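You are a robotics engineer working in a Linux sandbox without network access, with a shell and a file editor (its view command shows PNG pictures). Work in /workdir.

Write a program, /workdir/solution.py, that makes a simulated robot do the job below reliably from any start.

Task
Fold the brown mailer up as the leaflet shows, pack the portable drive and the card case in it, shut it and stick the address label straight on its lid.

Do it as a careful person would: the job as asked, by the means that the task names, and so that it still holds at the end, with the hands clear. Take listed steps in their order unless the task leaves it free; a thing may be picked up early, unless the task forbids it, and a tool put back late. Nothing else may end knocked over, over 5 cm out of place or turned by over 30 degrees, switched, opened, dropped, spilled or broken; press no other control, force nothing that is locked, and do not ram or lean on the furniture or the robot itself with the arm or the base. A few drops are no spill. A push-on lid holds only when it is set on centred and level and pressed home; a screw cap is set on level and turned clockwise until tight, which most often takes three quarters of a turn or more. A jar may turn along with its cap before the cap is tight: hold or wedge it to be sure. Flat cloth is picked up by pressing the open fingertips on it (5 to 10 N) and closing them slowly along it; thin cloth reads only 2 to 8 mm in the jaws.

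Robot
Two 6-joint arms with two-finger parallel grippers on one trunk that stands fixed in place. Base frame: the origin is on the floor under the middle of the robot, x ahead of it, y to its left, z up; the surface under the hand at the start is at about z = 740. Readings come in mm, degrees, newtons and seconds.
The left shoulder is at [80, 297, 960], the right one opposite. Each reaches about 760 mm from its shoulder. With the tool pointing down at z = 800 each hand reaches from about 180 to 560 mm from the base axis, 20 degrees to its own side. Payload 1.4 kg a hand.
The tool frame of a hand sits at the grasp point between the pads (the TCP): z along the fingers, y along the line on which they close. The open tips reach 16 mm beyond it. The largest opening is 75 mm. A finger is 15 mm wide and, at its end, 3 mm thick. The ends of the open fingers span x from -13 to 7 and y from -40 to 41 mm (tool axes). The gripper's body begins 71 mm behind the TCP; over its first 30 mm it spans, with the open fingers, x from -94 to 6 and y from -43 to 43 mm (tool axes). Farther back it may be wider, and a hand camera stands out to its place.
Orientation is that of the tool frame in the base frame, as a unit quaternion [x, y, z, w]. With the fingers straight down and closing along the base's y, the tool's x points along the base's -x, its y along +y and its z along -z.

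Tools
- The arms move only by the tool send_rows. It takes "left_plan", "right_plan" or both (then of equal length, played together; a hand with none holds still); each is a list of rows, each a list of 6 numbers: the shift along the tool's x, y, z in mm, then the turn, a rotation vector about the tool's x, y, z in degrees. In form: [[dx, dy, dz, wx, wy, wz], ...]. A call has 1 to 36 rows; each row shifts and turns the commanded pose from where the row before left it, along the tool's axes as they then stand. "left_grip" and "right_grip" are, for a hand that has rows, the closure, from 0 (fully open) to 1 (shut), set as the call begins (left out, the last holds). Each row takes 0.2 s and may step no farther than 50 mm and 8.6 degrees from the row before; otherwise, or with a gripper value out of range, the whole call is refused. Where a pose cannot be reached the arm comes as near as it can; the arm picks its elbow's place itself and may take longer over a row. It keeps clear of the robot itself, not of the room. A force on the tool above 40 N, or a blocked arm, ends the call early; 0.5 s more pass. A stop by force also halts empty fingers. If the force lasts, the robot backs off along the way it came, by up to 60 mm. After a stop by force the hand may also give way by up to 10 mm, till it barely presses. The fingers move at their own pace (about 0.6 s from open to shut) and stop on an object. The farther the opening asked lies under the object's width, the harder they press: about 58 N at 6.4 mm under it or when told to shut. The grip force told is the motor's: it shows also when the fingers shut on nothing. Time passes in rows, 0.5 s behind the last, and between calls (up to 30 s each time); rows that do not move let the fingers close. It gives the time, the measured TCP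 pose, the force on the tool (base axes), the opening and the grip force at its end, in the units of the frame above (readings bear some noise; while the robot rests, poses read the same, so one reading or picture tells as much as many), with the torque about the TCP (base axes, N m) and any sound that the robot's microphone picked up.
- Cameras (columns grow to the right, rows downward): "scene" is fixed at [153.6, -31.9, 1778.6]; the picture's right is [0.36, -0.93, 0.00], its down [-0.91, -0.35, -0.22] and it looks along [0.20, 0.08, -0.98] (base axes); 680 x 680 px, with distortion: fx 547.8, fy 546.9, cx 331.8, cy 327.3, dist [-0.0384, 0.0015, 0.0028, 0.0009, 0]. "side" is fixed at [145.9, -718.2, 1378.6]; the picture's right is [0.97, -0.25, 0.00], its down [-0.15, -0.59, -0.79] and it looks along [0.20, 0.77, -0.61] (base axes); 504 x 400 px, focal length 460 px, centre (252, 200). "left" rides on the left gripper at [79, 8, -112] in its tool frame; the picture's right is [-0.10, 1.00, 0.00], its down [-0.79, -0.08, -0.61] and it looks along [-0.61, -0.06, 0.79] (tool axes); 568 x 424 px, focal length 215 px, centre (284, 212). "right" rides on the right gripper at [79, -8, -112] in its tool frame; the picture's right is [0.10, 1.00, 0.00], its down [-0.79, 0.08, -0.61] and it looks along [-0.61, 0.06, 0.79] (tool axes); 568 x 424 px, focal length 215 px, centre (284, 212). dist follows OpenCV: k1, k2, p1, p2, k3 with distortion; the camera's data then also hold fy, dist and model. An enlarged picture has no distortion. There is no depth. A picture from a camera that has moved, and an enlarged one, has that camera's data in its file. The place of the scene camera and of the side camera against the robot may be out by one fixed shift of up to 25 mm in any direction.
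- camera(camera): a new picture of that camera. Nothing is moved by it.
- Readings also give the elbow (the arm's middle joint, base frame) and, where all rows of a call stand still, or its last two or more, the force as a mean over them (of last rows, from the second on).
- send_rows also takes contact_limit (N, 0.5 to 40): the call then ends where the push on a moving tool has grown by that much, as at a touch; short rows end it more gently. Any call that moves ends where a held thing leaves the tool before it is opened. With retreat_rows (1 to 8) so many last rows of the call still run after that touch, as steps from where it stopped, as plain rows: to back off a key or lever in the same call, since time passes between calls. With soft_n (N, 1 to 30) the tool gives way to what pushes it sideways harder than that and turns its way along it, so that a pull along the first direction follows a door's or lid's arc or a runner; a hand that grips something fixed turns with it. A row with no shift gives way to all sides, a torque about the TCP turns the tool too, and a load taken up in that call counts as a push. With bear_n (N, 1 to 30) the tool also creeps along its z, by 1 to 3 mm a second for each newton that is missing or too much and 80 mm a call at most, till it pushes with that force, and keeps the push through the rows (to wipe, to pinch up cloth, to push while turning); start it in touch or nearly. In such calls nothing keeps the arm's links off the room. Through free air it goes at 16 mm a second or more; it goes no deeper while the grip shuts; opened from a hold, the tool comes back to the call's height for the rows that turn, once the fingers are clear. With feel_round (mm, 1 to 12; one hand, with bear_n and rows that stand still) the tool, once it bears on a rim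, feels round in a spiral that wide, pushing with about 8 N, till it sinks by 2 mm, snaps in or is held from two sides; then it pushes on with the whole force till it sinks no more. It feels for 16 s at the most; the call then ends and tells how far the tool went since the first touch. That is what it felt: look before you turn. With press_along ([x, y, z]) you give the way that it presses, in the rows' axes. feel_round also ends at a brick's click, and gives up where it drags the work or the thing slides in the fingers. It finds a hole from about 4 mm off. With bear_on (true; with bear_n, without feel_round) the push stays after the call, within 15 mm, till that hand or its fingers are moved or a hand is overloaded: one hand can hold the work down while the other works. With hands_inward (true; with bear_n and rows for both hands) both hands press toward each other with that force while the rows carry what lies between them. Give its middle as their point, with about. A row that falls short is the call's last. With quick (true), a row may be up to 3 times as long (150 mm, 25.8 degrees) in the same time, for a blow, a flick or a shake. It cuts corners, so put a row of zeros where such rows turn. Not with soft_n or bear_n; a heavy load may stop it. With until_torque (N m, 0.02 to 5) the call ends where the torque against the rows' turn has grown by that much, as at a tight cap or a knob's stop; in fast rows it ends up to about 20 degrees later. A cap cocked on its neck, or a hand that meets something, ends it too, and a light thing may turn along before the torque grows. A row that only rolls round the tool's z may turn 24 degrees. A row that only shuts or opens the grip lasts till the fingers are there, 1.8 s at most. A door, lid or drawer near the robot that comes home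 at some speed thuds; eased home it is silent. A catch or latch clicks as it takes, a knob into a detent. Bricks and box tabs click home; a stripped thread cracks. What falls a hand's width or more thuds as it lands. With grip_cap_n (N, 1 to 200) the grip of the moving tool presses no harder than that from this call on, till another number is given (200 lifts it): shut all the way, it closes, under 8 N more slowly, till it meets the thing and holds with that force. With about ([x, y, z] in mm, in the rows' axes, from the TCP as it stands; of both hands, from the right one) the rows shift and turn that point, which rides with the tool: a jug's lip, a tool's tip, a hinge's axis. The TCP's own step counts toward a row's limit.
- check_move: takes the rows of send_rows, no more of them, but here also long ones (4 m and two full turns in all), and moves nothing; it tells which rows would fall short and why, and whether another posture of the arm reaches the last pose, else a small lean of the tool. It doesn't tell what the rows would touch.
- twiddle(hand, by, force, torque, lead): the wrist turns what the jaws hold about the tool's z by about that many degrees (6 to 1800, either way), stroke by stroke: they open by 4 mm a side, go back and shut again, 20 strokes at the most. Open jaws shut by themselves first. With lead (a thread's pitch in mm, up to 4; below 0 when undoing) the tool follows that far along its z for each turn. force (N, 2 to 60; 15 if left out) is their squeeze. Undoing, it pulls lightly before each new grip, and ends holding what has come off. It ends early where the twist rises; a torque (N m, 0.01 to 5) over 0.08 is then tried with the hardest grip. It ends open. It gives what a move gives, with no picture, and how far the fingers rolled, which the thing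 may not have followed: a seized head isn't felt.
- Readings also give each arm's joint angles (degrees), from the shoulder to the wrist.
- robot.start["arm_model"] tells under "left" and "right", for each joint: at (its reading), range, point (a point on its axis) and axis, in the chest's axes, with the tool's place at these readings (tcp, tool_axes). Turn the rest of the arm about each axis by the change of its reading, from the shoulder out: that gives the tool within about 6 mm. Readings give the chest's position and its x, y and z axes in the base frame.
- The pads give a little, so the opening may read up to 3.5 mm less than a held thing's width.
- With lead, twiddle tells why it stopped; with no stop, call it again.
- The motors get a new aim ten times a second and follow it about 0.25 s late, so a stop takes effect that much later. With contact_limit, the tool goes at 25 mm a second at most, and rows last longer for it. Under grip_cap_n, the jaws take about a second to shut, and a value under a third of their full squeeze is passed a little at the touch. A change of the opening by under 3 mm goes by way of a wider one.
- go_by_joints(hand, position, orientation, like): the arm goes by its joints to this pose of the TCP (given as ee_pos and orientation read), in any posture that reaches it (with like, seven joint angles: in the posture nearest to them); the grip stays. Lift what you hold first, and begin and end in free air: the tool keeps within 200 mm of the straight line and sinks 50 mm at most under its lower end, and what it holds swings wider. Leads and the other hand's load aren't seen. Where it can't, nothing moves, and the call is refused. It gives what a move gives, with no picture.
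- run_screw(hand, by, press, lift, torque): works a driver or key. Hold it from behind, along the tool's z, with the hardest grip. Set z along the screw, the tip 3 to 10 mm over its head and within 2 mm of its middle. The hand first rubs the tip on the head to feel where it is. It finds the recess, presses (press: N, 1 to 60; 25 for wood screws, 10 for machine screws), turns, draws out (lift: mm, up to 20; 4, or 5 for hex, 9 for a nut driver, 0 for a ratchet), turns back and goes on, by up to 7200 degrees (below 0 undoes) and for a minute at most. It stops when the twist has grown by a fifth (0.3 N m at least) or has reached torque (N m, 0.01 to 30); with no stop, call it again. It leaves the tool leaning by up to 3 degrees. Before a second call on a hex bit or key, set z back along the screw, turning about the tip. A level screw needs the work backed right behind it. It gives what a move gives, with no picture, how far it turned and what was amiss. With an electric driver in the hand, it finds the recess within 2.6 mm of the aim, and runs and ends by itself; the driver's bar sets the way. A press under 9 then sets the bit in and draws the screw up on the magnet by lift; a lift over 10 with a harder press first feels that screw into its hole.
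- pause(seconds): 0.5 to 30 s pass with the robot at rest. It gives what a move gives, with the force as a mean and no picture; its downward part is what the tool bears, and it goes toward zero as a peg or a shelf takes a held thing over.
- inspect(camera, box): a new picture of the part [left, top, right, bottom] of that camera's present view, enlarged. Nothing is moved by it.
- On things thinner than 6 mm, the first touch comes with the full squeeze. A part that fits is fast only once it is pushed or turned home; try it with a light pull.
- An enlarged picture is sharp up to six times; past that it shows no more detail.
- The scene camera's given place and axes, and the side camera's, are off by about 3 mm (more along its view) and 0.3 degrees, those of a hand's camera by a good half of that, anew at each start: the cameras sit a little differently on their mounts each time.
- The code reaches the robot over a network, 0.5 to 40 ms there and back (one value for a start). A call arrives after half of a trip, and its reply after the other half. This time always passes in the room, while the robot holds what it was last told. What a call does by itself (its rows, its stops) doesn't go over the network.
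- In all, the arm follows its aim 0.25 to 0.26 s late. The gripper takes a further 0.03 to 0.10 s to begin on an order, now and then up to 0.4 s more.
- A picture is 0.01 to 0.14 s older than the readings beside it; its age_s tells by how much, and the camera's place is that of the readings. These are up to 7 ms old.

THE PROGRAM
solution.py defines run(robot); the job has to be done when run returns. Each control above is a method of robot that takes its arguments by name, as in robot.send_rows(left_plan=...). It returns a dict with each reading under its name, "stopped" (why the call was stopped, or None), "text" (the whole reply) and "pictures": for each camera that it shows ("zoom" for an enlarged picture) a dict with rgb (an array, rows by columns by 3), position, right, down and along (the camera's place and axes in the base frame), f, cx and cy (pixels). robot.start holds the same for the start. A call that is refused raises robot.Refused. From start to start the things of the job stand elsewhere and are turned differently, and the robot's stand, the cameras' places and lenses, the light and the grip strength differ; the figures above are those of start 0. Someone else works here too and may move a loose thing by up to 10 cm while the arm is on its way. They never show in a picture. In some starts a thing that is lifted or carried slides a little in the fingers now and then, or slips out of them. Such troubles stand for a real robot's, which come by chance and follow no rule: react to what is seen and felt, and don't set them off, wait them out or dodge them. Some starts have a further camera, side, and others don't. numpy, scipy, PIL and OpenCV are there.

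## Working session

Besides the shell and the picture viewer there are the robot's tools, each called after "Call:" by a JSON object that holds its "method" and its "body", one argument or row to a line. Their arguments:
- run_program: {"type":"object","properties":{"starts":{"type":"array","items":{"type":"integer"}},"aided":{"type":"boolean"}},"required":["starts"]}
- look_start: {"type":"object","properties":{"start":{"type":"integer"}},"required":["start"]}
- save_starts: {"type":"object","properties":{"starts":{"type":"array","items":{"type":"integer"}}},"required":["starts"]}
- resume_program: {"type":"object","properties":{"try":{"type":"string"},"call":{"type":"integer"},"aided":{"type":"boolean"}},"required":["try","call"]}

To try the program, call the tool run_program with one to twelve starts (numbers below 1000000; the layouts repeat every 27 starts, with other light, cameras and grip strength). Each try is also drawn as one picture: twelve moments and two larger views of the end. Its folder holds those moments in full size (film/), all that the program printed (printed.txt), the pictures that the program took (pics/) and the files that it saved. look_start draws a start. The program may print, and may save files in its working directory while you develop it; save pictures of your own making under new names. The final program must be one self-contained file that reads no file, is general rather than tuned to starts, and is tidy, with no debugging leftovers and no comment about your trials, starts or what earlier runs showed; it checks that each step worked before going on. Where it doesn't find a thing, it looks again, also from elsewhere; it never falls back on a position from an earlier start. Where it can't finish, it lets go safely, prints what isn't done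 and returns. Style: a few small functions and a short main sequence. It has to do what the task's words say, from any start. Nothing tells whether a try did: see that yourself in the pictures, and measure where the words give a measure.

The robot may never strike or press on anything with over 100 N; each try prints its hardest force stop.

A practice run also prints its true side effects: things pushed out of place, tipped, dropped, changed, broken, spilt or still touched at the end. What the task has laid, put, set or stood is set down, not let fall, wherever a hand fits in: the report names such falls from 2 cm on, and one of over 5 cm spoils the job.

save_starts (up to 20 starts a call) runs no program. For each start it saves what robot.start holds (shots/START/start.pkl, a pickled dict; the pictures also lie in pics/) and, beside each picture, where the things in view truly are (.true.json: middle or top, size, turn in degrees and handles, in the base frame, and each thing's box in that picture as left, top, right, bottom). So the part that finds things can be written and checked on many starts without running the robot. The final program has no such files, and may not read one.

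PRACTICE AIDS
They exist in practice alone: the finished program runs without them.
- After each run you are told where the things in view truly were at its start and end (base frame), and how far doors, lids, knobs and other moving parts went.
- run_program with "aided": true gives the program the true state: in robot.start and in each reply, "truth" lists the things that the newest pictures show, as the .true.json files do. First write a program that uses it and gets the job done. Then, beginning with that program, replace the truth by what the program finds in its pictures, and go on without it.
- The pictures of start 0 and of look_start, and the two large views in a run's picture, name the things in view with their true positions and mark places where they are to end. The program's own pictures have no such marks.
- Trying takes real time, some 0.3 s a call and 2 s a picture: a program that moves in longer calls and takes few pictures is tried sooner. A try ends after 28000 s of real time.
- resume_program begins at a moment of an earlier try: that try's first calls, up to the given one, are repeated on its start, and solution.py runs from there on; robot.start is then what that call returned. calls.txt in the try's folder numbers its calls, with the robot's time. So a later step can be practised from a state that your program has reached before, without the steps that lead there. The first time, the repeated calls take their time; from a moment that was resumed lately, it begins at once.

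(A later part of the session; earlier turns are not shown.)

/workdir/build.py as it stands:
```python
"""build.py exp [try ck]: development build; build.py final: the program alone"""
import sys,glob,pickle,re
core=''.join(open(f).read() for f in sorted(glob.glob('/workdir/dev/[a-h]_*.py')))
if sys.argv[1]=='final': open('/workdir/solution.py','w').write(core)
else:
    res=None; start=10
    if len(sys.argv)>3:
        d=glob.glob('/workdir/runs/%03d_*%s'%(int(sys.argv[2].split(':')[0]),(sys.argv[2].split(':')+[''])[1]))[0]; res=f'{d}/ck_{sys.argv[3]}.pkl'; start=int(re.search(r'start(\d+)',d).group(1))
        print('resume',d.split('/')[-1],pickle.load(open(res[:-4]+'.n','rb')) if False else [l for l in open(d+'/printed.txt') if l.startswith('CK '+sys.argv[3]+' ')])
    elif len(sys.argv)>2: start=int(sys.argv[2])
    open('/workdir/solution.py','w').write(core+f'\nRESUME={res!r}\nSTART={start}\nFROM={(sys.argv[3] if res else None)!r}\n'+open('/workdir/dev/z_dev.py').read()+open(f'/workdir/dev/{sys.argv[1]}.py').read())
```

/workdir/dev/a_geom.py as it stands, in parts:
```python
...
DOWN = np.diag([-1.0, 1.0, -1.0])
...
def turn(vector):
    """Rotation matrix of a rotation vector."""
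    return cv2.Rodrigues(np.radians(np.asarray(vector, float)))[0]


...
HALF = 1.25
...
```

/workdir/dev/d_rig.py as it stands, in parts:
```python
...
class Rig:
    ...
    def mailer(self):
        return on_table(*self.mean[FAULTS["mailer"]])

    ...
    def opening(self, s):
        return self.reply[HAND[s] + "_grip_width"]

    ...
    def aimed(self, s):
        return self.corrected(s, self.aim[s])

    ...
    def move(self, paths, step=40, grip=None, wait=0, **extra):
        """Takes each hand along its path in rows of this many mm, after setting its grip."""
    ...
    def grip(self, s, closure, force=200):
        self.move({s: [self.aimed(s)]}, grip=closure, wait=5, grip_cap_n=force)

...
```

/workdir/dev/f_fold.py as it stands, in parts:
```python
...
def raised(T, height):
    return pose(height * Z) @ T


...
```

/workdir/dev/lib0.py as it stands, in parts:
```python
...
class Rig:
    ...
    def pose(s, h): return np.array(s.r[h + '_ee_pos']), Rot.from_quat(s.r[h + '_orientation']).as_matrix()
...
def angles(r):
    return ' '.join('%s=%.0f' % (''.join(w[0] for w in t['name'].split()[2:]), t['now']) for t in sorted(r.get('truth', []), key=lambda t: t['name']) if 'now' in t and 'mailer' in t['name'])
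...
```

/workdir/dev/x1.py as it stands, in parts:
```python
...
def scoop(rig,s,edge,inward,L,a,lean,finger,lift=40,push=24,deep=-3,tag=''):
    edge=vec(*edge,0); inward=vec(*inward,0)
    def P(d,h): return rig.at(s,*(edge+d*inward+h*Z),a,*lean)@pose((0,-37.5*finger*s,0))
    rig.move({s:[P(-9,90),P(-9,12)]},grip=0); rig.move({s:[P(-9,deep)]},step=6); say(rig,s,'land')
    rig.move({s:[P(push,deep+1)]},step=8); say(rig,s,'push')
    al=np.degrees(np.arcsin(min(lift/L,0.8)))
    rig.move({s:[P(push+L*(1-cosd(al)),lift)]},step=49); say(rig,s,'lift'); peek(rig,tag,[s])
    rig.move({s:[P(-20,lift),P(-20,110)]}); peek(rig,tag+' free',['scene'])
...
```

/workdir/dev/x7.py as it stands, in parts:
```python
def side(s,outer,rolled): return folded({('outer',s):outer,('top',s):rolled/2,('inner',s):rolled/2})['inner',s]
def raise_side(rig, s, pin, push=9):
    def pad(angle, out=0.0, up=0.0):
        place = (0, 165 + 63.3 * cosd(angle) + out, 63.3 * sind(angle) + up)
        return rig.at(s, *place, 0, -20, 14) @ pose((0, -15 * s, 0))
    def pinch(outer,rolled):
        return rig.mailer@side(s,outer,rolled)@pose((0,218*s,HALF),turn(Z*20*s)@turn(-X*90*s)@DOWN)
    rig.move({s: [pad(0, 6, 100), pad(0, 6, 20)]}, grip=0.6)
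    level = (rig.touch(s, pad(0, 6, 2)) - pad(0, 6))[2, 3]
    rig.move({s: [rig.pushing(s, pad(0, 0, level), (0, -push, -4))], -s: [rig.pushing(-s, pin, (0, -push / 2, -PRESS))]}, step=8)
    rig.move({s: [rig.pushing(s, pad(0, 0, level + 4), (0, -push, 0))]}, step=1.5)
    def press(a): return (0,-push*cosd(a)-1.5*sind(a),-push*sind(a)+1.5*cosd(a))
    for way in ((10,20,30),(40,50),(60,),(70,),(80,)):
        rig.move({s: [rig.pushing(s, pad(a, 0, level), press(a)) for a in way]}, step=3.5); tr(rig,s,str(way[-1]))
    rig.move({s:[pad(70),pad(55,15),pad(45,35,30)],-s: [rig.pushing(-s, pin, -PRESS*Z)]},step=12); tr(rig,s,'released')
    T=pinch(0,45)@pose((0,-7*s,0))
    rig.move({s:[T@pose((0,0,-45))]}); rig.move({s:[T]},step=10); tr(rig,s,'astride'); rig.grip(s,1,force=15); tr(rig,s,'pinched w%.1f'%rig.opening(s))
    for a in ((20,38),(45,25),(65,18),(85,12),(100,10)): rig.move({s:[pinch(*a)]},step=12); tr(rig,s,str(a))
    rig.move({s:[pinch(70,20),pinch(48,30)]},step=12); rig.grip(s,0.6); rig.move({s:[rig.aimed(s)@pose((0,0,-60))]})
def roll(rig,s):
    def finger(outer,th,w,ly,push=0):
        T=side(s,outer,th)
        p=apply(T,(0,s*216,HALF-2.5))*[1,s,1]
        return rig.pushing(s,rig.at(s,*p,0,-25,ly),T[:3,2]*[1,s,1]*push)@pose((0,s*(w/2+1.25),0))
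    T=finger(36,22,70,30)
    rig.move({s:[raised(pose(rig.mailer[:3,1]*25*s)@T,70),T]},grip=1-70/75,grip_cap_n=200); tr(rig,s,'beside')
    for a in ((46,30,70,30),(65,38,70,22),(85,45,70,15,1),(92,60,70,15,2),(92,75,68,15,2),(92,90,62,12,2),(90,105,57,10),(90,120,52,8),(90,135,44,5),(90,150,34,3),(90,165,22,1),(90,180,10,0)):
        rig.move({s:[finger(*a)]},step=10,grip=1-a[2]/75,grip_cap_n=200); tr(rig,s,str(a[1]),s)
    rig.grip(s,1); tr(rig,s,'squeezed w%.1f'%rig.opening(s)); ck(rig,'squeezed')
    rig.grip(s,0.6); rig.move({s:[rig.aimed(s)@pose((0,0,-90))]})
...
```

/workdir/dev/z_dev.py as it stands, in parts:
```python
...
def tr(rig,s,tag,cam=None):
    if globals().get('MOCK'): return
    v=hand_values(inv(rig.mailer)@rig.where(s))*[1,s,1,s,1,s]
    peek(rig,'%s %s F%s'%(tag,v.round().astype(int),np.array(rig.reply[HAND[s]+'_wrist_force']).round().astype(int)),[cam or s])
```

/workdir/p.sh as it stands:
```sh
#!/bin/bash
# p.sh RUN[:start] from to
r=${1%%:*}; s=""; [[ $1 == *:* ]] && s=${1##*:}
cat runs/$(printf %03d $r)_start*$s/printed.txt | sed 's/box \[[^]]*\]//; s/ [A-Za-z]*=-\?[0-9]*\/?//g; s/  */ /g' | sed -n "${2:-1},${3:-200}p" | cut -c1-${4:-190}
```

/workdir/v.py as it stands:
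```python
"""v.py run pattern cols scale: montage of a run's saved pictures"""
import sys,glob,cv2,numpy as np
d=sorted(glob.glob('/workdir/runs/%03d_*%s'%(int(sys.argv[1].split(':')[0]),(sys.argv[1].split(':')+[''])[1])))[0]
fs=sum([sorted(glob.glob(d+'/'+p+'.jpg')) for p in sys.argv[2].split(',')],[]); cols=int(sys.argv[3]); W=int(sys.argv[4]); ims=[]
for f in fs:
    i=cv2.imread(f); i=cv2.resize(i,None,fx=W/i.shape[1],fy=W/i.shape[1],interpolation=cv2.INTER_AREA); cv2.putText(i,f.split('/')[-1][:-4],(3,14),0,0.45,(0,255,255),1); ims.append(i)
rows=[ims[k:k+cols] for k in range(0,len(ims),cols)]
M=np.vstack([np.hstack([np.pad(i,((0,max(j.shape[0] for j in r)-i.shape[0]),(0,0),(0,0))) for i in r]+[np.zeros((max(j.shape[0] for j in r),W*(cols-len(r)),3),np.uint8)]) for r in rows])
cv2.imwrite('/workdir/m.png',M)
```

```bash
cd /workdir; ./p.sh 46; ./p.sh 47; grep -n "def scoop" -A22 runs/047_start10/solution.py | head -60; tail -22 runs/047_start10/solution.py | cut -c1-220
```

```text
level 1.7964580332665037
195 l at [ -1.5 219.1 5.3 -0.4 -19.7 14. ] lag [ 0.7 0.6 -1.2 0.4 -0.2 0. ] F [-3.7 1.7 7.9] w 29.3
196 touch true 409 -57 741 -4 t0 front=80/79 back=65/65 feL=80/82 beL=85/85
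197 l at [ -2.7 212.9 4.9 -0.2 -19.4 13.9] lag [ -6.4 -29.7 3.6 1.2 1.4 7.6] F [-2.1 14.7 21.4] w 30.6
198 push true 409 -57 741 -4 t0 front=79/79 back=65/65 feL=82/82 beL=85/85
199 l at [ -1.4 210.2 6.6 0.9 -19.9 13.6] lag [ 1.3 -33.4 11.9 0.4 0.1 9.7] F [-2. 11.4 1.4] w 30.6
200 lift true 408 -58 741 -4 t0 front=79/79 back=65/65 feL=82/82 beL=85/85
201 l at [ -0.7 210.1 13.2 0.9 -20.2 13.8] lag [ 2.3 -35. 13.9 0.5 -0. 9.8] F [ 0.3 11.8 -1.8] w 30.6
202 5 true 408 -58 741 -4 t0 front=79/79 back=65/65 feL=82/82 beL=85/85
203 l at [ -0.9 207.9 24.4 0.8 -20.1 14.1] lag [ 2.1 -34. 13.6 0.6 0.1 9.5] F [ 0.6 10.6 2.2] w 30.4
204 10 true 408 -58 741 -4 t0 front=79/79 back=65/65 feL=82/82 beL=85/85 tL=0/8 iL=0/8
205 l at [ -1.4 196.3 49.2 1.2 -20.2 15.8] lag [ 1.7 -27.6 10.2 0.2 0.3 7.6] F [-0.4 8.7 4.9] w 30.1
206 20 true 408 -58 741 -4 t0 front=79/79 back=65/65 feL=82/82 beL=85/85 tL=8/15 iL=8/27
207 l at [ -0.8 155. 86.1 1.1 -20.3 22.4] lag [ 0.1 -1.3 2.7 0.2 0.6 0.7] F [-1.5 0.7 -0.7] w 29.8
208 35 true 408 -58 741 -4 t0 front=79/79 back=65/65 feL=82/82 beL=85/85 tL=15/-1 iL=27/24
209 l at [ -2.3 131.3 110.1 1.1 -19.7 23.1] lag [ 0.7 -0. 3.1 0.2 0.2 -0.2] F [ 0.3 0.1 -0.8] w 29.8
210 50 true 408 -58 741 -4 t0 front=79/79 back=65/65 feL=82/82 beL=85/85 wL=21/21 iL=24/24
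191 look[1, 'scene'] q0.91 box[408 -57 -4] true 409 -56 741 -4 t0 front=80/80 back=65/65 lid=6/6 feL=80/82
201 5 [ -2 210 14 1 -20 14] F[ 1 5 -1] true 409 -57 741 -4 t0 feL=80/82
203 10 [ -2 210 26 0 -20 14] F[-1 3 -1] true 409 -57 741 -4 t0 oL=2/5 tL=1/4 iL=1/4
205 20 [ -2 205 46 0 -20 14] F[-1 4 -1] true 409 -57 741 -4 t0 oL=5/9 tL=4/9 iL=4/8
207 32 [ 0 187 69 0 -20 16] F[ 0 0 -1] true 409 -57 741 -4 t0 oL=9/0 tL=9/-0 iL=8/-0
209 45 [ -2 172 87 0 -20 15] F[-1 1 0] true 409 -57 741 -4 t0 
211 60 [ -1 148 103 0 -20 14] F[-1 1 -1] true 409 -57 741 -4 t0 
214 look[1, 'scene'] q0.87 box[407 -57 -4] true 409 -57 741 -4 t0 front=80/79 back=65/65 lid=6/6 feL=82/82
CK scooped 214
580:def scoop(rig, s, pin, x, crease, edge, lean_x, push):
581-    """Bends a flat flap up: one pad slides along the table to its edge, pushes on it and takes it along."""
582-    length = edge - crease
583-
584-    def pad(angle, out=0.0, up=0.0):
585-        place = (x, crease + length * cosd(angle) + out, length * sind(angle) + up)
586-        return rig.at(s, *place, 0, lean_x, 14) @ pose((0, -15 * s, 0))
587-
588-    rig.move({s: [pad(0, 6, 100), pad(0, 6, 20)]}, grip=0.6)
589-    level = (rig.touch(s, pad(0, 6, 2)) - pad(0, 6))[2, 3]
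590-    counter = {-s: [rig.pushing(-s, pin, (0, -push / 2, -PRESS))]}
591-    rig.move({s: [rig.pushing(s, pad(0, 0, level), (0, -push, -8))], **counter}, step=8)
592-    rig.move({s: [rig.pushing(s, pad(0, 0, level + 4), (0, -push, 0))]}, step=1.5)
593-    rig.move({s: [rig.pushing(s, pad(a, 0, level), (0, -push, 2 - a / 12)) for a in (10, 20, 30, 40, 50)]}, step=3.5)
594-    rig.move({s: [pad(50), pad(40, 20), pad(40, 30, 50)], -s: [rig.pushing(-s, pin, -PRESS * Z)]}, step=15)
595-
596-
597-def wing_pinch(rig, s, tipped, back, wing, swivel):
598-    """The pose that holds a wing at these angles; the pads swivel on it, so that the arm can follow."""
599-    T = about(vec(-DEPTH, 0, HALF), -Y * tipped) @ folded({"back": back, ("wing", s): wing})["wing", s]
600-    return rig.mailer @ T @ pose((197, 117 * s, HALF), turn(Z * swivel * s) @ turn(-X * 90 * s) @ DOWN)
601-
602-
--
740:def scoop(rig, s, pin, x, crease, edge, lean_x, push):
741-    length = edge - crease
742-    def pad(angle, out=0.0, up=0.0):
743-        place = (x, crease + length * cosd(angle) + out, length * sind(angle) + up)
744-        return rig.at(s, *place, 0, lean_x, 14) @ pose((0, -15 * s, 0))
745-    rig.move({s: [pad(0, 6, 100), pad(0, 6, 20)]}, grip=0.6)
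746-    level = (rig.touch(s, pad(0, 6, 2)) - pad(0, 6))[2, 3]
747-    rig.move({s: [rig.pushing(s, pad(0, 0, level), (0, -push, -4))], -s: [rig.pushing(-s, pin, (0, -push / 2, -PRESS))]}, step=8)
748-    rig.move({s: [rig.pushing(s, pad(0, 0, level + 4), (0, -push, 0))]}, step=1.5)
749-    for a,f,up in ((5,7,0),(10,5,0),(20,3.5,-1),(32,2,-5),(45,1,-10),(60,0,-14)):
750-        rig.move({s: [rig.pushing(s, pad(a, 0, level+up), (0, -f, 0))],-s: [rig.pushing(-s, pin, (0, -f / 2, -PRESS))]}, step=4); tr(rig,s,str(a))
751-    rig.move({s: [pad(45,0,-10), pad(30, 3,-5), pad(20, 12),pad(20,30,60)]}, step=12)
752-def run(robot):
753-    rig=load_rig(robot); s=1
754-    go(rig,s,READY); go(rig,-s,(-30,150,130,0,-25,25))
755-    pin=hold_down(rig,-s,0,45,0,-28,25)
756-    rig.look([s,'scene'])
757-    scoop(rig,s,pin,0,WIDTH,228.3,-20,9)
758-    rig.look([s,'scene'],bent=[('outer',s),('inner',s)],guesses=({('outer',s):26},{})); ck(rig,'scooped')
759-    if rig.angles['outer',s]<15: return
760-    roll(rig,s)
761-    rig.look([s,'scene'],bent=['front','back'],guesses=({('outer',s):90,('top',s):90,('inner',s):90,('front ear',s):90,('back ear',s):90,'front':85,'back':85},)); ck(rig,'rolled')
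762-    peek(rig,'end',['sidez'])
    length = edge - crease
    def pad(angle, out=0.0, up=0.0):
        place = (x, crease + length * cosd(angle) + out, length * sind(angle) + up)
        return rig.at(s, *place, 0, lean_x, 14) @ pose((0, -15 * s, 0))
    rig.move({s: [pad(0, 6, 100), pad(0, 6, 20)]}, grip=0.6)
    level = (rig.touch(s, pad(0, 6, 2)) - pad(0, 6))[2, 3]
    rig.move({s: [rig.pushing(s, pad(0, 0, level), (0, -push, -4))], -s: [rig.pushing(-s, pin, (0, -push / 2, -PRESS))]}, step=8)
    rig.move({s: [rig.pushing(s, pad(0, 0, level + 4), (0, -push, 0))]}, step=1.5)
    for a,f,up in ((5,7,0),(10,5,0),(20,3.5,-1),(32,2,-5),(45,1,-10),(60,0,-14)):
        rig.move({s: [rig.pushing(s, pad(a, 0, level+up), (0, -f, 0))],-s: [rig.pushing(-s, pin, (0, -f / 2, -PRESS))]}, step=4); tr(rig,s,str(a))
    rig.move({s: [pad(45,0,-10), pad(30, 3,-5), pad(20, 12),pad(20,30,60)]}, step=12)
def run(robot):
    rig=load_rig(robot); s=1
    go(rig,s,READY); go(rig,-s,(-30,150,130,0,-25,25))
    pin=hold_down(rig,-s,0,45,0,-28,25)
    rig.look([s,'scene'])
    scoop(rig,s,pin,0,WIDTH,228.3,-20,9)
    rig.look([s,'scene'],bent=[('outer',s),('inner',s)],guesses=({('outer',s):26},{})); ck(rig,'scooped')
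    if rig.angles['outer',s]<15: return
    roll(rig,s)
    rig.look([s,'scene'],bent=['front','back'],guesses=({('outer',s):90,('top',s):90,('inner',s):90,('front ear',s):90,('back ear',s):90,'front':85,'back':85},)); ck(rig,'rolled')
    peek(rig,'end',['sidez'])
```

```bash
cd /workdir; python3 - <<'E'
s=open('dev/x7.py').read()
a=s.index("def raise_side"); b=s.index("def roll")
s=s[:a]+'''def raise_side(rig, s, pin):
    def pinch(outer,rolled):
        return rig.mailer@side(s,outer,rolled)@pose((0,218*s,HALF),turn(Z*20*s)@turn(-X*90*s)@DOWN)
    for k in range(3):
        scoop(rig,s,pin,0,165,228.3,-20,13); tr(rig,s,'scooped')
        if globals().get('MOCK') or rig.angles['top',s]+rig.angles['inner',s]>14: break
    else: return
    T=pinch(0,40)@pose((0,-7*s,0))
    rig.move({s:[T@pose((0,0,-45))]}); rig.move({s:[T]},step=10); tr(rig,s,'astride'); rig.grip(s,1,force=15); tr(rig,s,'pinched w%.1f'%rig.opening(s))
    for a in ((20,33),(45,25),(65,18),(85,12),(100,10)): rig.move({s:[pinch(*a)]},step=12); tr(rig,s,str(a))
    rig.move({s:[pinch(70,20),pinch(48,25)]},step=12); rig.grip(s,0.6); rig.move({s:[rig.aimed(s)@pose((0,0,-60))]})
'''+s[b:]
open('dev/x7.py','w').write(s)
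E
python3 build.py x7 45 fe; python3 dev/mock.py
```

```text
resume 045_start10 ['CK fe 178\n']
CK raised 200
CK squeezed 214
CK rolled 216
mock ok: 58 s, 38 calls
```

Call:
{"method": "resume_program", "body": {
  "try": "045_start10",
  "call": 178,
  "aided": true
}}

```text
start 10: the simulator could not run this start; take another
```

Call:
{"method": "resume_program", "body": {
  "try": "045_start10",
  "call": 178,
  "aided": true
}}

```text
start 10: the program ran to its end; ended at 254 s after 43 calls; force stops 0; side effects: rp box is still touched; picture: runs/052_start10/film.png
truly, at the start (base frame, mm): brown mailer middle [397.0, -44.0, 741.0], turned -90.0 degrees; portable drive middle [362.0, 283.0, 749.0], turned -15.0 degrees; brown mailer inside top [401.0, -44.0, 743.0], turned -90.0 degrees; card case middle [584.0, 210.0, 748.0], turned 147.0 degrees; address label middle [527.0, -394.0, 815.0], turned -88.0 degrees; brown mailer right front ear middle [304.0, -166.0, 741.0], turned to -0.0 degrees (shut 90.0, open 0.0); brown mailer front wall middle [304.0, -44.0, 741.0], turned to 0.0 degrees (shut 90.0, open 0.0); brown mailer right outer wall middle [396.0, -174.0, 741.0], turned to 0.0 degrees (shut 90.0, open 0.0); brown mailer right wall top middle [396.0, -209.0, 741.0], turned to 0.0 degrees (shut 90.0, open 0.0); brown mailer right inner wall middle [395.0, -243.0, 741.0], turned to 0.0 degrees (shut 90.0, open 0.0); brown mailer right back ear middle [488.0, -167.0, 741.0], turned to 0.0 degrees (shut 90.0, open 0.0); brown mailer back wall middle [490.0, -45.0, 741.0], turned to -0.0 degrees (shut 90.0, open 0.0); brown mailer left front ear middle [306.0, 79.0, 741.0], turned to -0.0 degrees (shut 90.0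, open 0.0); brown mailer left outer wall middle [397.0, 86.0, 741.0], turned to 0.0 degrees (shut 90.0, open 0.0); brown mailer left wall top middle [397.0, 121.0, 741.0], turned to 0.0 degrees (shut 90.0, open 0.0); brown mailer right lid wing middle [581.0, -156.0, 741.0], turned to 0.0 degrees (shut 90.0, open 0.0)
truly, at the end (base frame, mm): brown mailer middle [408.0, -58.0, 741.0], turned -94.0 degrees; portable drive middle [362.0, 283.0, 749.0], turned -15.0 degrees; brown mailer inside top [412.0, -58.0, 743.0], turned -94.0 degrees; card case middle [584.0, 210.0, 748.0], turned 147.0 degrees; address label middle [527.0, -394.0, 815.0], turned -88.0 degrees; brown mailer right outer wall middle [399.0, -187.0, 742.0], turned to 0.0 degrees (shut 90.0, open 0.0); brown mailer front wall middle [341.0, -53.0, 772.0], turned to 79.5 degrees (shut 90.0, open 0.0); brown mailer right front ear middle [333.0, -175.0, 771.0], turned to -1.0 degrees (shut 90.0, open 0.0); brown mailer back wall middle [482.0, -62.0, 770.0], turned to 65.1 degrees (shut 90.0, open 0.0); brown mailer right back ear middle [474.0, -184.0, 769.0], turned to -0.6 degrees (shut 90.0, open 0.0); brown mailer right wall top middle [397.0, -222.0, 742.0], turned to -0.1 degrees (shut 90.0, open 0.0); brown mailer left lid wing middle [514.0, 45.0, 859.0], turned to 21.3 degrees (shut 90.0, open 0.0); brown mailer left front ear middle [374.0, 43.0, 776.0], turned to 82.4 degrees (shut 90.0, open 0.0); brown mailer left inner wall middle [420.0, 140.0, 751.0], turned to 18.0 degrees (shut 90.0, open 0.0); brown mailer right inner wall middle [395.0, -256.0, 742.0], turned to 0.2 degrees (shut 90.0, open 0.0); brown mailer left back ear middle [463.0, 37.0, 780.0], turned to 84.8 degrees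 (shut 90.0, open 0.0)
truly, parts that move: brown mailer right front ear turns from 90 (shut) to 0 (open) degrees: -0 at the start, -14.1 to 0.7 on the way, -1 at the end; brown mailer front wall turns from 90 (shut) to 0 (open) degrees: 0 at the start, 0 to 143.2 on the way, 79.5 at the end; brown mailer right outer wall turns from 90 (shut) to 0 (open) degrees: 0 at the start, -3.8 to 2.1 on the way, 0 at the end; brown mailer right wall top turns from 90 (shut) to 0 (open) degrees: 0 at the start, -0.5 to 1.1 on the way, -0.1 at the end; brown mailer right inner wall turns from 90 (shut) to 0 (open) degrees: 0 at the start, 0 to 1.8 on the way, 0.2 at the end; brown mailer right back ear turns from 90 (shut) to 0 (open) degrees: 0 at the start, -7.8 to 0.2 on the way, -0.6 at the end; brown mailer back wall turns from 90 (shut) to 0 (open) degrees: -0 at the start, -0.1 to 98.8 on the way, 65.1 at the end; brown mailer left front ear turns from 90 (shut) to 0 (open) degrees: -0 at the start, -14.1 to 160.4 on the way, 82.4 at the end
190 look[1, 'scene'] q0.91 box[406 -58  -3] true 408 -57 741 -4 t0 front=80/80 back=65/65 lid=6/6 feL=80/82 beL=85/? wL=21/?
201 scooped [ -3 228  92   0 -20  14] F[ 0  0 -1]  true 408 -58 741 -4 t0 feL=80/82 iL=-0/18
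204 astride [  4 190  31   9 -22  48] F[-1  1  1]  true 408 -58 741 -4 t0 
206 pinched w4.2 [  5 190  30   9 -22  48] F[0 0 1]  true 408 -58 741 -4 t0 
208 (20, 33) [  5 183  53   7 -21  36] F[ 1 -1 -1]  true 408 -58 741 -4 t0 
210 (45, 25) [  3 158  83   3 -20  19] F[ 2 -1 -2]  true 408 -58 741 -4 t0 
212 (65, 18) [  3 130  99   1 -20   7] F[-2  2  0]  true 408 -58 741 -4 t0 
214 (85, 12) [  3  99 105  -1 -20  -6] F[-1  2  0]  true 408 -58 741 -4 t0 
216 (100, 10) [  3  74 102  -4 -20 -19] F[-3  3  0]  true 408 -58 741 -4 t0 
221 look[1, 'scene'] q0.89 box[406 -58  -3] true 408 -58 741 -4 t0 front=80/80 back=65/65 lid=6/? feL=82/82 beL=85/85 wL=21/21 tL=5/? iL=10/18
CK raised 221
```

```bash
cd /workdir; ls runs | tail -4; ls runs/051*; cat runs/051*/printed.txt | cut -c1-200
```

```text
049_start10
050_start10
051_start10
052_start10
ck_raised.pkl
o191_1.jpg
o191_scene.jpg
o222_1.jpg
o222_scene.jpg
pics
printed.txt
r191_1.jpg
r191_scene.jpg
r202_1.jpg
r205_1.jpg
r207_1.jpg
r209_1.jpg
r211_1.jpg
r213_1.jpg
r215_1.jpg
r217_1.jpg
r222_1.jpg
r222_scene.jpg
solution.py
191 look[1, 'scene'] q0.91 box[407 -57  -3] true 409 -56 741 -4 t0 front=80/80 back=65/65 lid=6/6 feL=80/82 beL=85/? wL=21/?
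202 scooped [ -1 228  92   0 -20  14] F[ 2 -1 -1]  true 408 -59 741 -4 t0 feL=80/82 iL=-0/18
205 astride [  5 190  30   9 -23  48] F[-1  1  1]  true 408 -59 741 -4 t0 
207 pinched w4.2 [  4 189  30   9 -23  48] F[ 1  0 -1]  true 409 -59 741 -4 t0 
209 (20, 33) [  4 183  53   7 -21  36] F[ 1  0 -1]  true 409 -59 741 -4 t0 
211 (45, 25) [  5 157  82   3 -20  19] F[-1  1  0]  true 409 -59 741 -4 t0 
213 (65, 18) [  3 130  98   1 -20   7] F[-2  1  0]  true 409 -59 741 -4 t0 
215 (85, 12) [  3  99 104  -2 -20  -6] F[-2  2  0]  true 409 -59 741 -4 t0 
217 (100, 10) [  3  72 102  -4 -21 -19] F[ 2 -2  0]  true 409 -59 741 -4 t0 
222 look[1, 'scene'] q0.89 box[407 -59  -4] true 409 -59 741 -4 t0 front=80/79 back=65/65 lid=6/? feL=82/82 beL=85/85 wL=21/21 tL=5/? iL=10/18
CK raised 222
```

```bash
cd /workdir; python3 v.py 52 'r201*,r204*,r206*,r208*' 4 480
```

```text
(no output)
```

View /workdir/m.png

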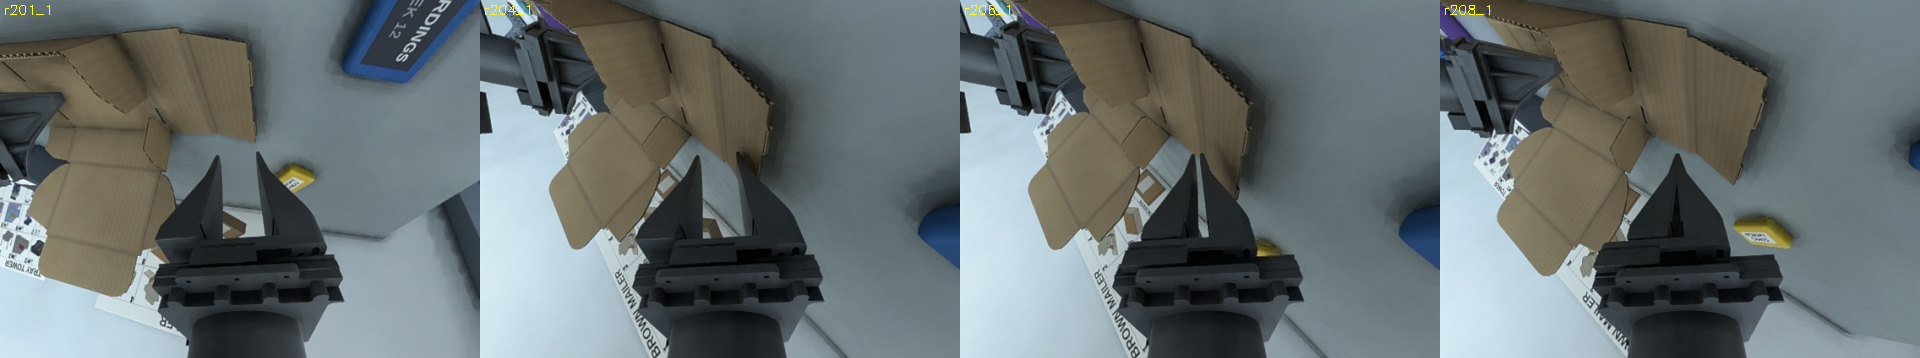

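```bash
cd /workdir; python3 - <<'E'
s=open('dev/x7.py').read()
s=s.replace('''    T=pinch(0,40)@pose((0,-7*s,0))
    rig.move({s:[T@pose((0,0,-45))]}); rig.move({s:[T]},step=10)''','''    T=pinch(0,36)@pose((0,4*s,0)); beside=pose(rig.mailer[:3,1]*35*s)@T
    rig.move({s:[raised(beside,50),beside]}); rig.move({s:[T]},step=10)''')
s=s.replace("rig.grip(s,1,force=15); tr","rig.move({s:[pinch(5,33)]},grip=1,grip_cap_n=15,wait=6); tr")
open('dev/x7.py','w').write(s)
E
python3 build.py x7 45 fe; python3 dev/mock.py
```

```text
resume 045_start10 ['CK fe 178\n']
CK raised 200
CK squeezed 214
CK rolled 216
mock ok: 59 s, 38 calls
```

Call:
{"method": "resume_program", "body": {
  "try": "045_start10",
  "call": 178,
  "aided": true
}}

```text
start 10: the program crashed; ended at 270 s after 65 calls; force stops 1, the hardest at 43 N; side effects: rp box is still touched; rp box left side is still touched; rp box left inner is still touched; picture: runs/053_start10/film.png
truly, at the start (base frame, mm): brown mailer middle [397.0, -44.0, 741.0], turned -90.0 degrees; portable drive middle [362.0, 283.0, 749.0], turned -15.0 degrees; brown mailer inside top [401.0, -44.0, 743.0], turned -90.0 degrees; card case middle [584.0, 210.0, 748.0], turned 147.0 degrees; address label middle [527.0, -394.0, 815.0], turned -88.0 degrees; brown mailer right front ear middle [304.0, -166.0, 741.0], turned to -0.0 degrees (shut 90.0, open 0.0); brown mailer front wall middle [304.0, -44.0, 741.0], turned to 0.0 degrees (shut 90.0, open 0.0); brown mailer right outer wall middle [396.0, -174.0, 741.0], turned to 0.0 degrees (shut 90.0, open 0.0); brown mailer right wall top middle [396.0, -209.0, 741.0], turned to 0.0 degrees (shut 90.0, open 0.0); brown mailer right inner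 wall middle [395.0, -243.0, 741.0], turned to 0.0 degrees (shut 90.0, open 0.0); brown mailer right back ear middle [488.0, -167.0, 741.0], turned to 0.0 degrees (shut 90.0, open 0.0); brown mailer back wall middle [490.0, -45.0, 741.0], turned to -0.0 degrees (shut 90.0, open 0.0); brown mailer left front ear middle [306.0, 79.0, 741.0], turned to -0.0 degrees (shut 90.0, open 0.0); brown mailer left outer wall middle [397.0, 86.0, 741.0], turned to 0.0 degrees (shut 90.0, open 0.0); brown mailer left wall top middle [397.0, 121.0, 741.0], turned to 0.0 degrees (shut 90.0, open 0.0); brown mailer right lid wing middle [581.0, -156.0, 741.0], turned to 0.0 degrees (shut 90.0, open 0.0)
truly, at the end (base frame, mm): brown mailer middle [410.0, -62.0, 741.0], turned -94.0 degrees; portable drive middle [362.0, 283.0, 749.0], turned -15.0 degrees; brown mailer inside top [414.0, -62.0, 743.0], turned -94.0 degrees; card case middle [584.0, 210.0, 748.0], turned 147.0 degrees; address label middle [527.0, -394.0, 815.0], turned -88.0 degrees; brown mailer left inner wall middle [414.0, 1.0, 799.0], turned to 97.7 degrees (shut 90.0, open 0.0); brown mailer left wall top middle [416.0, 31.0, 808.0], turned to 10.6 degrees (shut 90.0, open 0.0); brown mailer left outer wall middle [416.0, 34.0, 773.0], turned to 93.8 degrees (shut 90.0, open 0.0); brown mailer left front ear middle [373.0, 27.0, 777.0], turned to 108.1 degrees (shut 90.0, open 0.0); brown mailer left back ear middle [465.0, 25.0, 780.0], turned to 98.4 degrees (shut 90.0, open 0.0); brown mailer front wall middle [341.0, -57.0, 772.0], turned to 76.7 degrees (shut 90.0, open 0.0); brown mailer right outer wall middle [401.0, -192.0, 742.0], turned to 0.2 degrees (shut 90.0, open 0.0); brown mailer back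 wall middle [484.0, -67.0, 770.0], turned to 65.3 degrees (shut 90.0, open 0.0); brown mailer right front ear middle [333.0, -179.0, 771.0], turned to -1.0 degrees (shut 90.0, open 0.0); brown mailer right back ear middle [475.0, -189.0, 769.0], turned to -0.6 degrees (shut 90.0, open 0.0); brown mailer left lid wing middle [516.0, 40.0, 859.0], turned to 21.3 degrees (shut 90.0, open 0.0)
truly, parts that move: brown mailer right front ear turns from 90 (shut) to 0 (open) degrees: -0 at the start, -1.1 to -0 on the way, -1 at the end; brown mailer front wall turns from 90 (shut) to 0 (open) degrees: 0 at the start, 0 to 79.5 on the way, 76.7 at the end; brown mailer right outer wall turns from 90 (shut) to 0 (open) degrees: 0 at the start, 0 to 0.4 on the way, 0.2 at the end; brown mailer right wall top turns from 90 (shut) to 0 (open) degrees: 0 at the start, -0.1 to 0 on the way, -0.1 at the end; brown mailer right inner wall turns from 90 (shut) to 0 (open) degrees: 0 at the start, 0 to 0.2 on the way, 0.2 at the end; brown mailer right back ear turns from 90 (shut) to 0 (open) degrees: 0 at the start, -0.6 to 0 on the way, -0.6 at the end; brown mailer back wall turns from 90 (shut) to 0 (open) degrees: -0 at the start, -0 to 65.4 on the way, 65.3 at the end; brown mailer left front ear turns from 90 (shut) to 0 (open) degrees: -0 at the start, -0 to 118.1 on the way, 108.1 at the end
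 0]  true 408 -58 741 -4 t0 oL=40/59 tL=5/4 iL=25/21
215 (85, 12) [  5 105 105  -2 -20  -8] F[-2  4 -1]  true 408 -58 741 -4 t0 feL=82/86 oL=59/77 iL=21/19
217 (100, 10) [  6  80 105  -4 -21 -21] F[-2  4  1]  true 408 -58 741 -4 t0 feL=86/90 beL=85/90 oL=77/90
222 look[1, 'scene'] q0.86 box[407 -59  -4] true 408 -58 741 -4 t0 front=78/78 back=65/65 lid=6/? feL=90/82 beL=90/? wL=21/21 oL=40/41 tL=10/1 iL=12/19
CK raised 222
224 beside [  3 210  68   0 -25  30] F[ 0 -1  2]  true 409 -58 741 -4 t0 feL=90/82 beL=90/85 oL=40/41 tL=10/1 iL=12/19
226 30 [  3 191  80   0 -25  30] F[ 0 -1 -1]  true 409 -58 741 -4 t0 oL=41/50
228 38 [  2 151  97   0 -25  22] F[1 1 0]  true 409 -58 741 -4 t0 feL=82/85 oL=50/72 iL=19/21
230 45 [  1 108  98   0 -25  15] F[-1  2  0]  true 409 -58 741 -4 t0 feL=85/91 beL=85/92 oL=72/91 tL=2/7 iL=21/29
232 60 [  0  89  83   0 -25  14] F[-2  4  1]  true 409 -58 741 -4 t0 feL=91/112 beL=92/101 oL=91/95 tL=7/15 iL=29/44
234 75 [  1  83  73   0 -25  14] F[0 2 2]  true 409 -58 741 -4 t0 feL=112/118 beL=101/104 tL=15/22 iL=44/52
236 90 [  1  77  62   0 -25  12] F[-2  3  4]  true 409 -58 741 -4 t0 feL=118/113 tL=22/24 iL=52/68
238 105 [  1  74  56   0 -25  11] F[-1  1  4]  true 409 -58 741 -4 t0 feL=113/108 beL=103/101 tL=24/22 iL=68/80
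240 120 [  2  70  50   0 -25  10] F[-4  5 16]  true 409 -58 741 -4 t0 feL=108/114 tL=22/16 iL=80/89
242 135 [  1  71  45  -1 -25   8] F[-7 11 28]  true 409 -58 741 -4 t0 feL=114/112 tL=16/12 iL=89/96
  TXT 243 stops so far: 1, the hardest at 43 N
  TXT 243 stopped in row 1 (left hand): the force on the tool passed its limit at 43 N (the readings are from after the stop); the commanded pose is now the measured one
Traceback (most recent call last):
  File "solution.py", line 735, in run
    roll(rig,s)
    ~~~~^^^^^^^
  File "solution.py", line 724, in roll
    rig.move({s:[finger(*a)]},step=10,grip=1-a[2]/75,grip_cap_n=200); tr(rig,s,str(a[1]),s)
    ~~~~~~~~^^^^^^^^^^^^^^^^^^^^^^^^^^^^^^^^^^^^^^^^^^^^^^^^^^^^^^^^
  File "solution.py", line 482, in move
    raise Stuck(self.reply["stopped"] or "a hand fell short of its aim")
<run_path>.Stuck: stopped in row 1 (left hand): the force on the tool passed its limit at 43 N (the readings are from after the stop); the commanded pose is now the measured one
```

```bash
cd /workdir; ./p.sh 53 1 9; python3 v.py 53 'r22[4-9]*,r23*,r24*' 4 480
```

```text
191 look[1, 'scene'] q0.91 box[407 -57 -3] true 409 -56 741 -4 t0 front=80/80 back=65/65 lid=6/6 feL=80/82
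202 scooped [ -1 228 93 0 -20 14] F[ 0 0 -1] true 408 -59 741 -4 t0 feL=80/82 iL=-0/18
205 astride [ 3 197 20 10 -23 51] F[0 1 0] true 408 -59 741 -4 t0 
207 pinched w2.0 [ 5 194 30 10 -23 50] F[2 0 0] true 408 -59 741 -4 t0 oL=0/4 tL=0/6 iL=18/28
209 (20, 33) [ 5 185 52 7 -21 35] F[ 0 1 -2] true 408 -59 741 -4 t0 oL=4/17
211 (45, 25) [ 4 160 81 3 -21 19] F[-3 1 -1] true 408 -58 741 -4 t0 oL=17/40 iL=29/25
213 (65, 18) [ 5 134 98 1 -20 6] F[-3 2 0] true 408 -58 741 -4 t0 oL=40/59 tL=5/4 iL=25/21
215 (85, 12) [ 5 105 105 -2 -20 -8] F[-2 4 -1] true 408 -58 741 -4 t0 feL=82/86 oL=59/77 iL=21/19
217 (100, 10) [ 6 80 105 -4 -21 -21] F[-2 4 1] true 408 -58 741 -4 t0 feL=86/90 beL=85/90 oL=77/90
```

View /workdir/m.png

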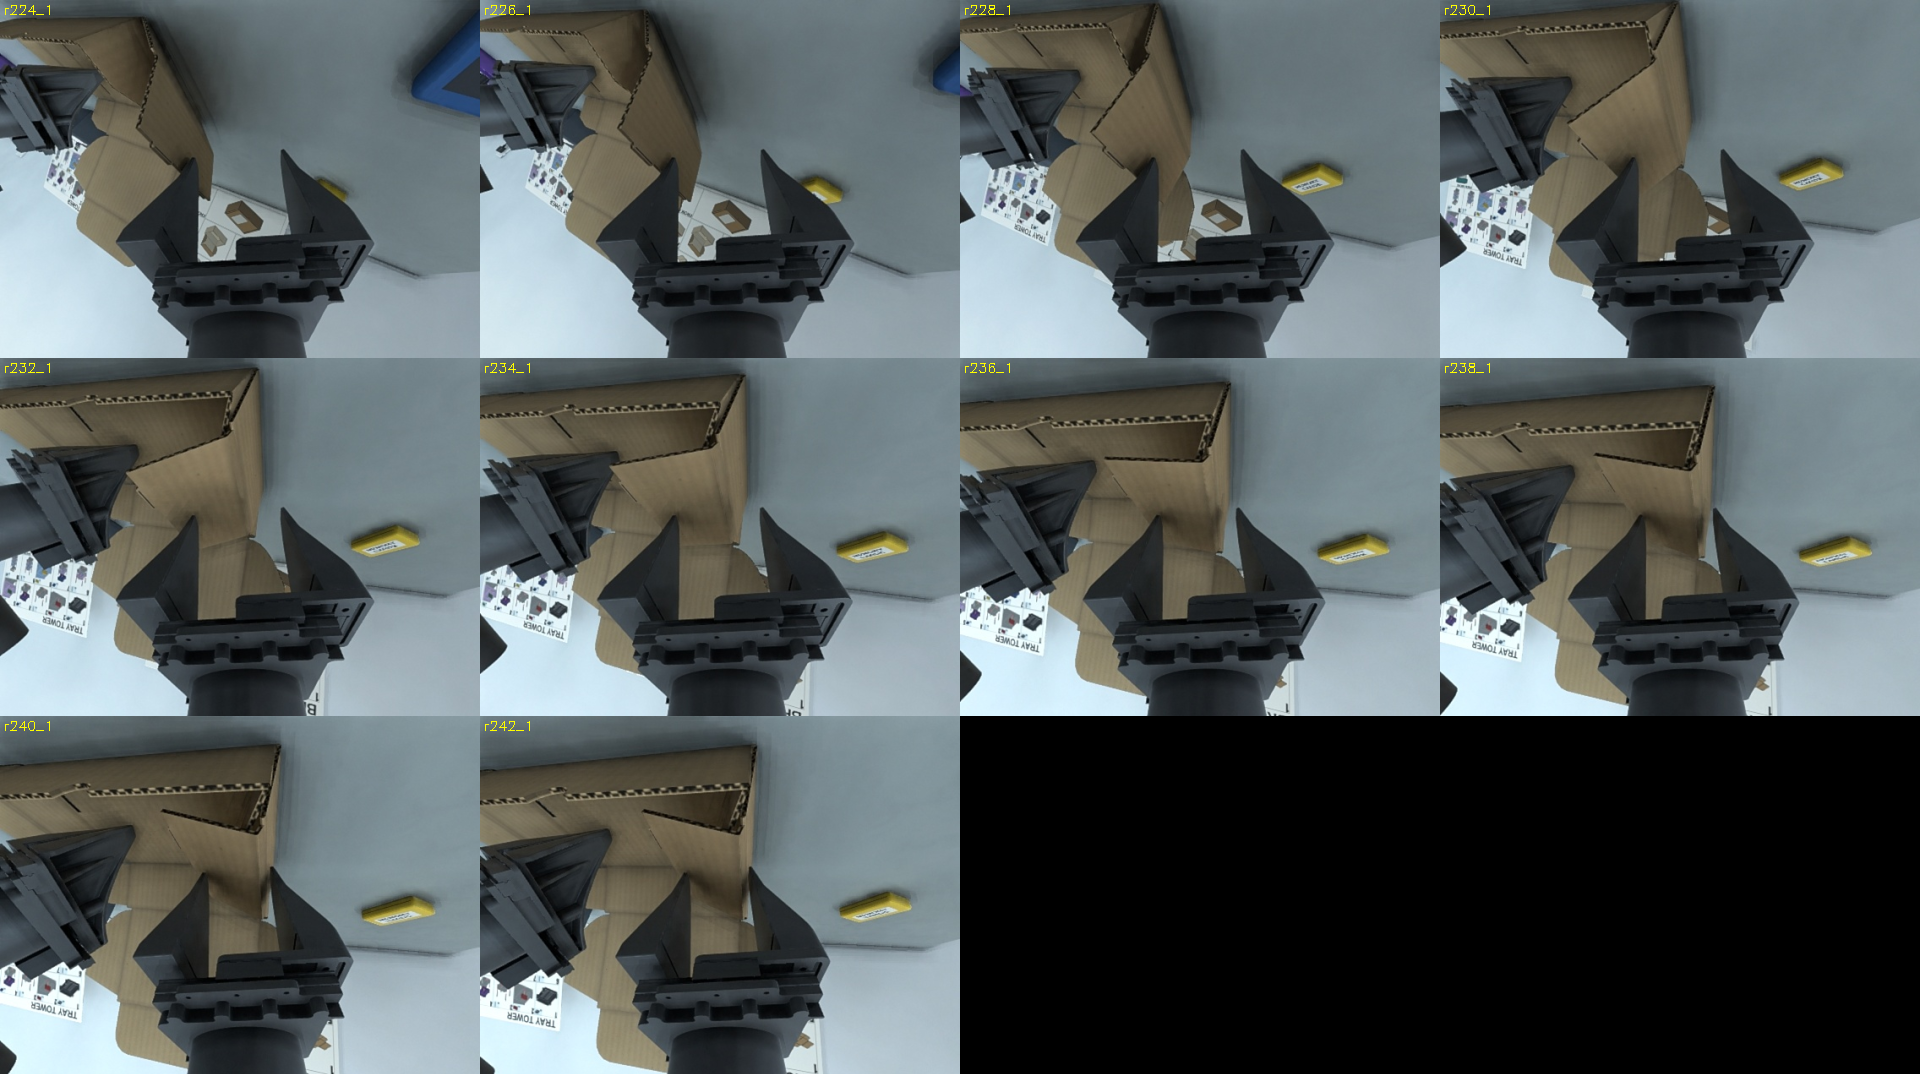

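```bash
cd /workdir; ./p.sh 44 1 16; echo; ./p.sh 41; echo;  ./p.sh 42; for r in 37 38 39 40; do grep -h "look" runs/0${r}_*/printed.txt | tail -1 | cut -c1-200; done
```

```text
118 before [-137 -75 12 -88 -20 33] F[-1 0 1] true 406 -58 742 -4 t0 front=25/25 back=73/73 lid=6/6
120 25 [-117 -75 10 -90 -25 33] F[0 0 1] true 406 -58 742 -4 t0 front=25/25 back=73/73
122 45 [-104 -74 28 -91 -25 33] F[-4 0 -1] true 406 -58 742 -4 t0 front=25/43 back=73/73
124 60 [-89 -74 40 -91 -26 32] F[-5 3 1] true 407 -58 742 -4 t0 front=43/60 back=73/73 lid=6/6
126 75 [-75 -73 46 -90 -26 33] F[-4 2 0] true 407 -58 742 -4 t0 front=60/74 back=73/73 lid=6/6
128 90 [-62 -73 49 -90 -11 33] F[-6 3 1] true 407 -58 742 -4 t1 front=74/90 back=73/73 lid=6/6
130 110 [-45 -73 44 -91 7 33] F[-4 0 -1] true 407 -58 742 -4 t0 front=90/112 back=73/73 lid=6/6
132 130 [-31 -72 35 -91 7 33] F[-7 2 2] true 408 -58 742 -4 t0 front=112/133 back=73/73 lid=6/6
134 150 [-28 -72 30 -90 9 32] F[-6 3 12] true 408 -58 741 -4 t0 front=133/139 back=73/73 lid=6/6 feL=-0/-4 feR=0/-4
136 170 [-37 -75 18 -88 13 33] F[-5 4 21] true 408 -58 741 -4 t0 front=139/142 back=73/73 lid=6/6 feL=-4/-11 feR=-4/-11
138 178 [-43 -75 13 -88 15 34] F[-4 1 23] true 408 -58 741 -4 t0 front=142/143 back=73/73 lid=6/6 feL=-11/-14 feR=-11/-14
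142 look[1, 'scene'] q0.80 true 409 -58 742 -4 t0 front=80/79 back=72/72 lid=6/6 feL=-14/-1 feR=-14/-1
CK front 142
144 before [-81 135 15 60 -25 25] F[0 1 1] true 409 -58 742 -4 t0 front=80/79 feL=-14/-1 feR=-14/-1
146 0 [-69 139 16 60 -25 25] F[-2 0 1] true 409 -58 742 -4 t0 front=79/79 feL=-1/6
148 30 [-46 134 21 60 -20 25] F[-3 0 0] true 409 -58 742 -4 t0 front=79/80 feL=6/33

59 tip [ 59 103 228 -40 -28 60] F[3 0 0] true 374 -46 793 -2 t56 front=1/56 back=-0/5 wL=20/34
65 look[-1, 'scene'] q0.96 true 400 -52 741 -1 t0 front=24/25 lid=3/3 wL=37/37
CK tipped 65
 TXT 74 the right forearm leant on something, up to 7 N
75 up [ 50 113 126 -105 -7 49] F[6 8 3] true 404 -53 741 -3 t0 front=24/25 back=-1/92 lid=3/12 wL=37/-1
 TXT 76 the right forearm leant on something, up to 6 N
83 look[1, -1, 'scene'] q0.88 true 405 -53 742 -3 t0 front=25/25 back=39/39 wL=17/16
CK back1 83
93 under [189 72 53 -7 -12 57] F[-4 4 3] true 405 -53 746 -3 t3 back=39/34 wL=17/35
95 50 [144 69 97 -3 -2 55] F[ 4 -1 0] true 405 -54 759 -3 t7 back=34/52 wL=35/25
97 70 [110 69 107 -1 3 50] F[2 5 2] true 405 -54 761 -3 t8 back=52/63 wL=25/28 tR=3/4
99 90 [ 85 75 100 -2 3 45] F[10 14 7] true 403 -55 755 -3 t6 back=63/74 lid=-3/-12 wL=28/36 tR=4/3
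101 105 [65 77 76 -2 2 43] F[10 15 10] true 384 -67 742 1 t0 back=74/68 lid=-12/-11 wL=36/53 tR=3/-1
103 120 [32 65 48 -1 7 43] F[-1 2 1] true 376 -71 742 4 t0 back=68/86 lid=-11/0 wL=53/24
105 135 [25 64 30 -1 7 40] F[ 3 0 -1] true 369 -71 742 6 t0 back=86/78 wL=24/24
107 150 [10 69 13 -1 8 37] F[0 2 1] true 362 -71 742 8 t0 back=78/78 wL=24/24
109 165 [10 73 0 -1 7 34] F[5 2 4] true 360 -72 742 9 t0 back=78/75 wL=24/24
111 175 [10 73 -3 -1 7 34] F[ 1 7 15] true 360 -72 742 9 t0 back=75/74 wL=24/24
118 look[1, -1, 'scene'] q0.08 true 361 -69 742 9 t0 wL=24/24
CK back2 118
119 end true 361 -69 742 9 t0 wL=24/24

75 up [ 45 113 124 -106 -5 49] F[3 9 5] true 408 -53 742 -4 t0 front=24/25 back=-1/99 lid=3/9 wL=37/-5
79 relaxed [148 102 103 -49 -2 75] F[0 0 0] true 406 -54 742 -3 t0 front=25/25 back=99/49 lid=9/2 wL=-5/13
CK relaxed 79
90 105 [ 42 109 125 -107 -4 50] F[3 7 5] true 405 -54 742 -3 t1 lid=2/7 wL=13/-5
92 120 [ 13 111 113 -118 -11 48] F[2 9 6] true 405 -55 742 -3 t0 lid=7/7 wL=-5/-11
94 135 [ -12 110 97 -131 -17 46] F[1 7 4] true 406 -57 742 -4 t0 wL=-11/-19
96 150 [ -26 109 82 -142 -29 42] F[-3 10 9] true 407 -58 741 -4 t0 beL=-0/-4 wL=-19/-26 beR=-1/-4
98 160 [ -32 107 71 -149 -34 48] F[1 8 8] true 409 -59 741 -4 t0 beL=-4/-8 wL=-26/-26 beR=-4/-8
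CK over 98
100 back [ 92 105 123 -79 1 58] F[-2 0 -1] true 406 -59 743 -3 t1 lid=7/4 beL=-8/-1 wL=-26/8 beR=-8/-1 oR=0/-4
107 look[1, -1, 'scene'] q0.90 true 406 -58 742 -4 t0 lid=6/6 wL=4/3
CK back2 107
108 end true 406 -58 742 -4 t0 lid=6/6 wL=4/3
196 look[1, -1, 'scene'] q0.45 box [409.6 -45.6  -4.5] true 410 -45 742 -5 t0 back=146/? lid=48/? beL=-6/-6 wL=25/25 beR=-6/-6
99 look[1, -1, 'scene'] q0.39 box [387.8 -63.1  -2.6] true 389 -63 742 -3 t0 front=21/21 wL=31/31
115 look[1, -1, 'scene'] q0.04 box [397.4 -96.2  -1.8] true 302 -60 741 9 t0 front=21/? back=58/56 wL=12/12
```

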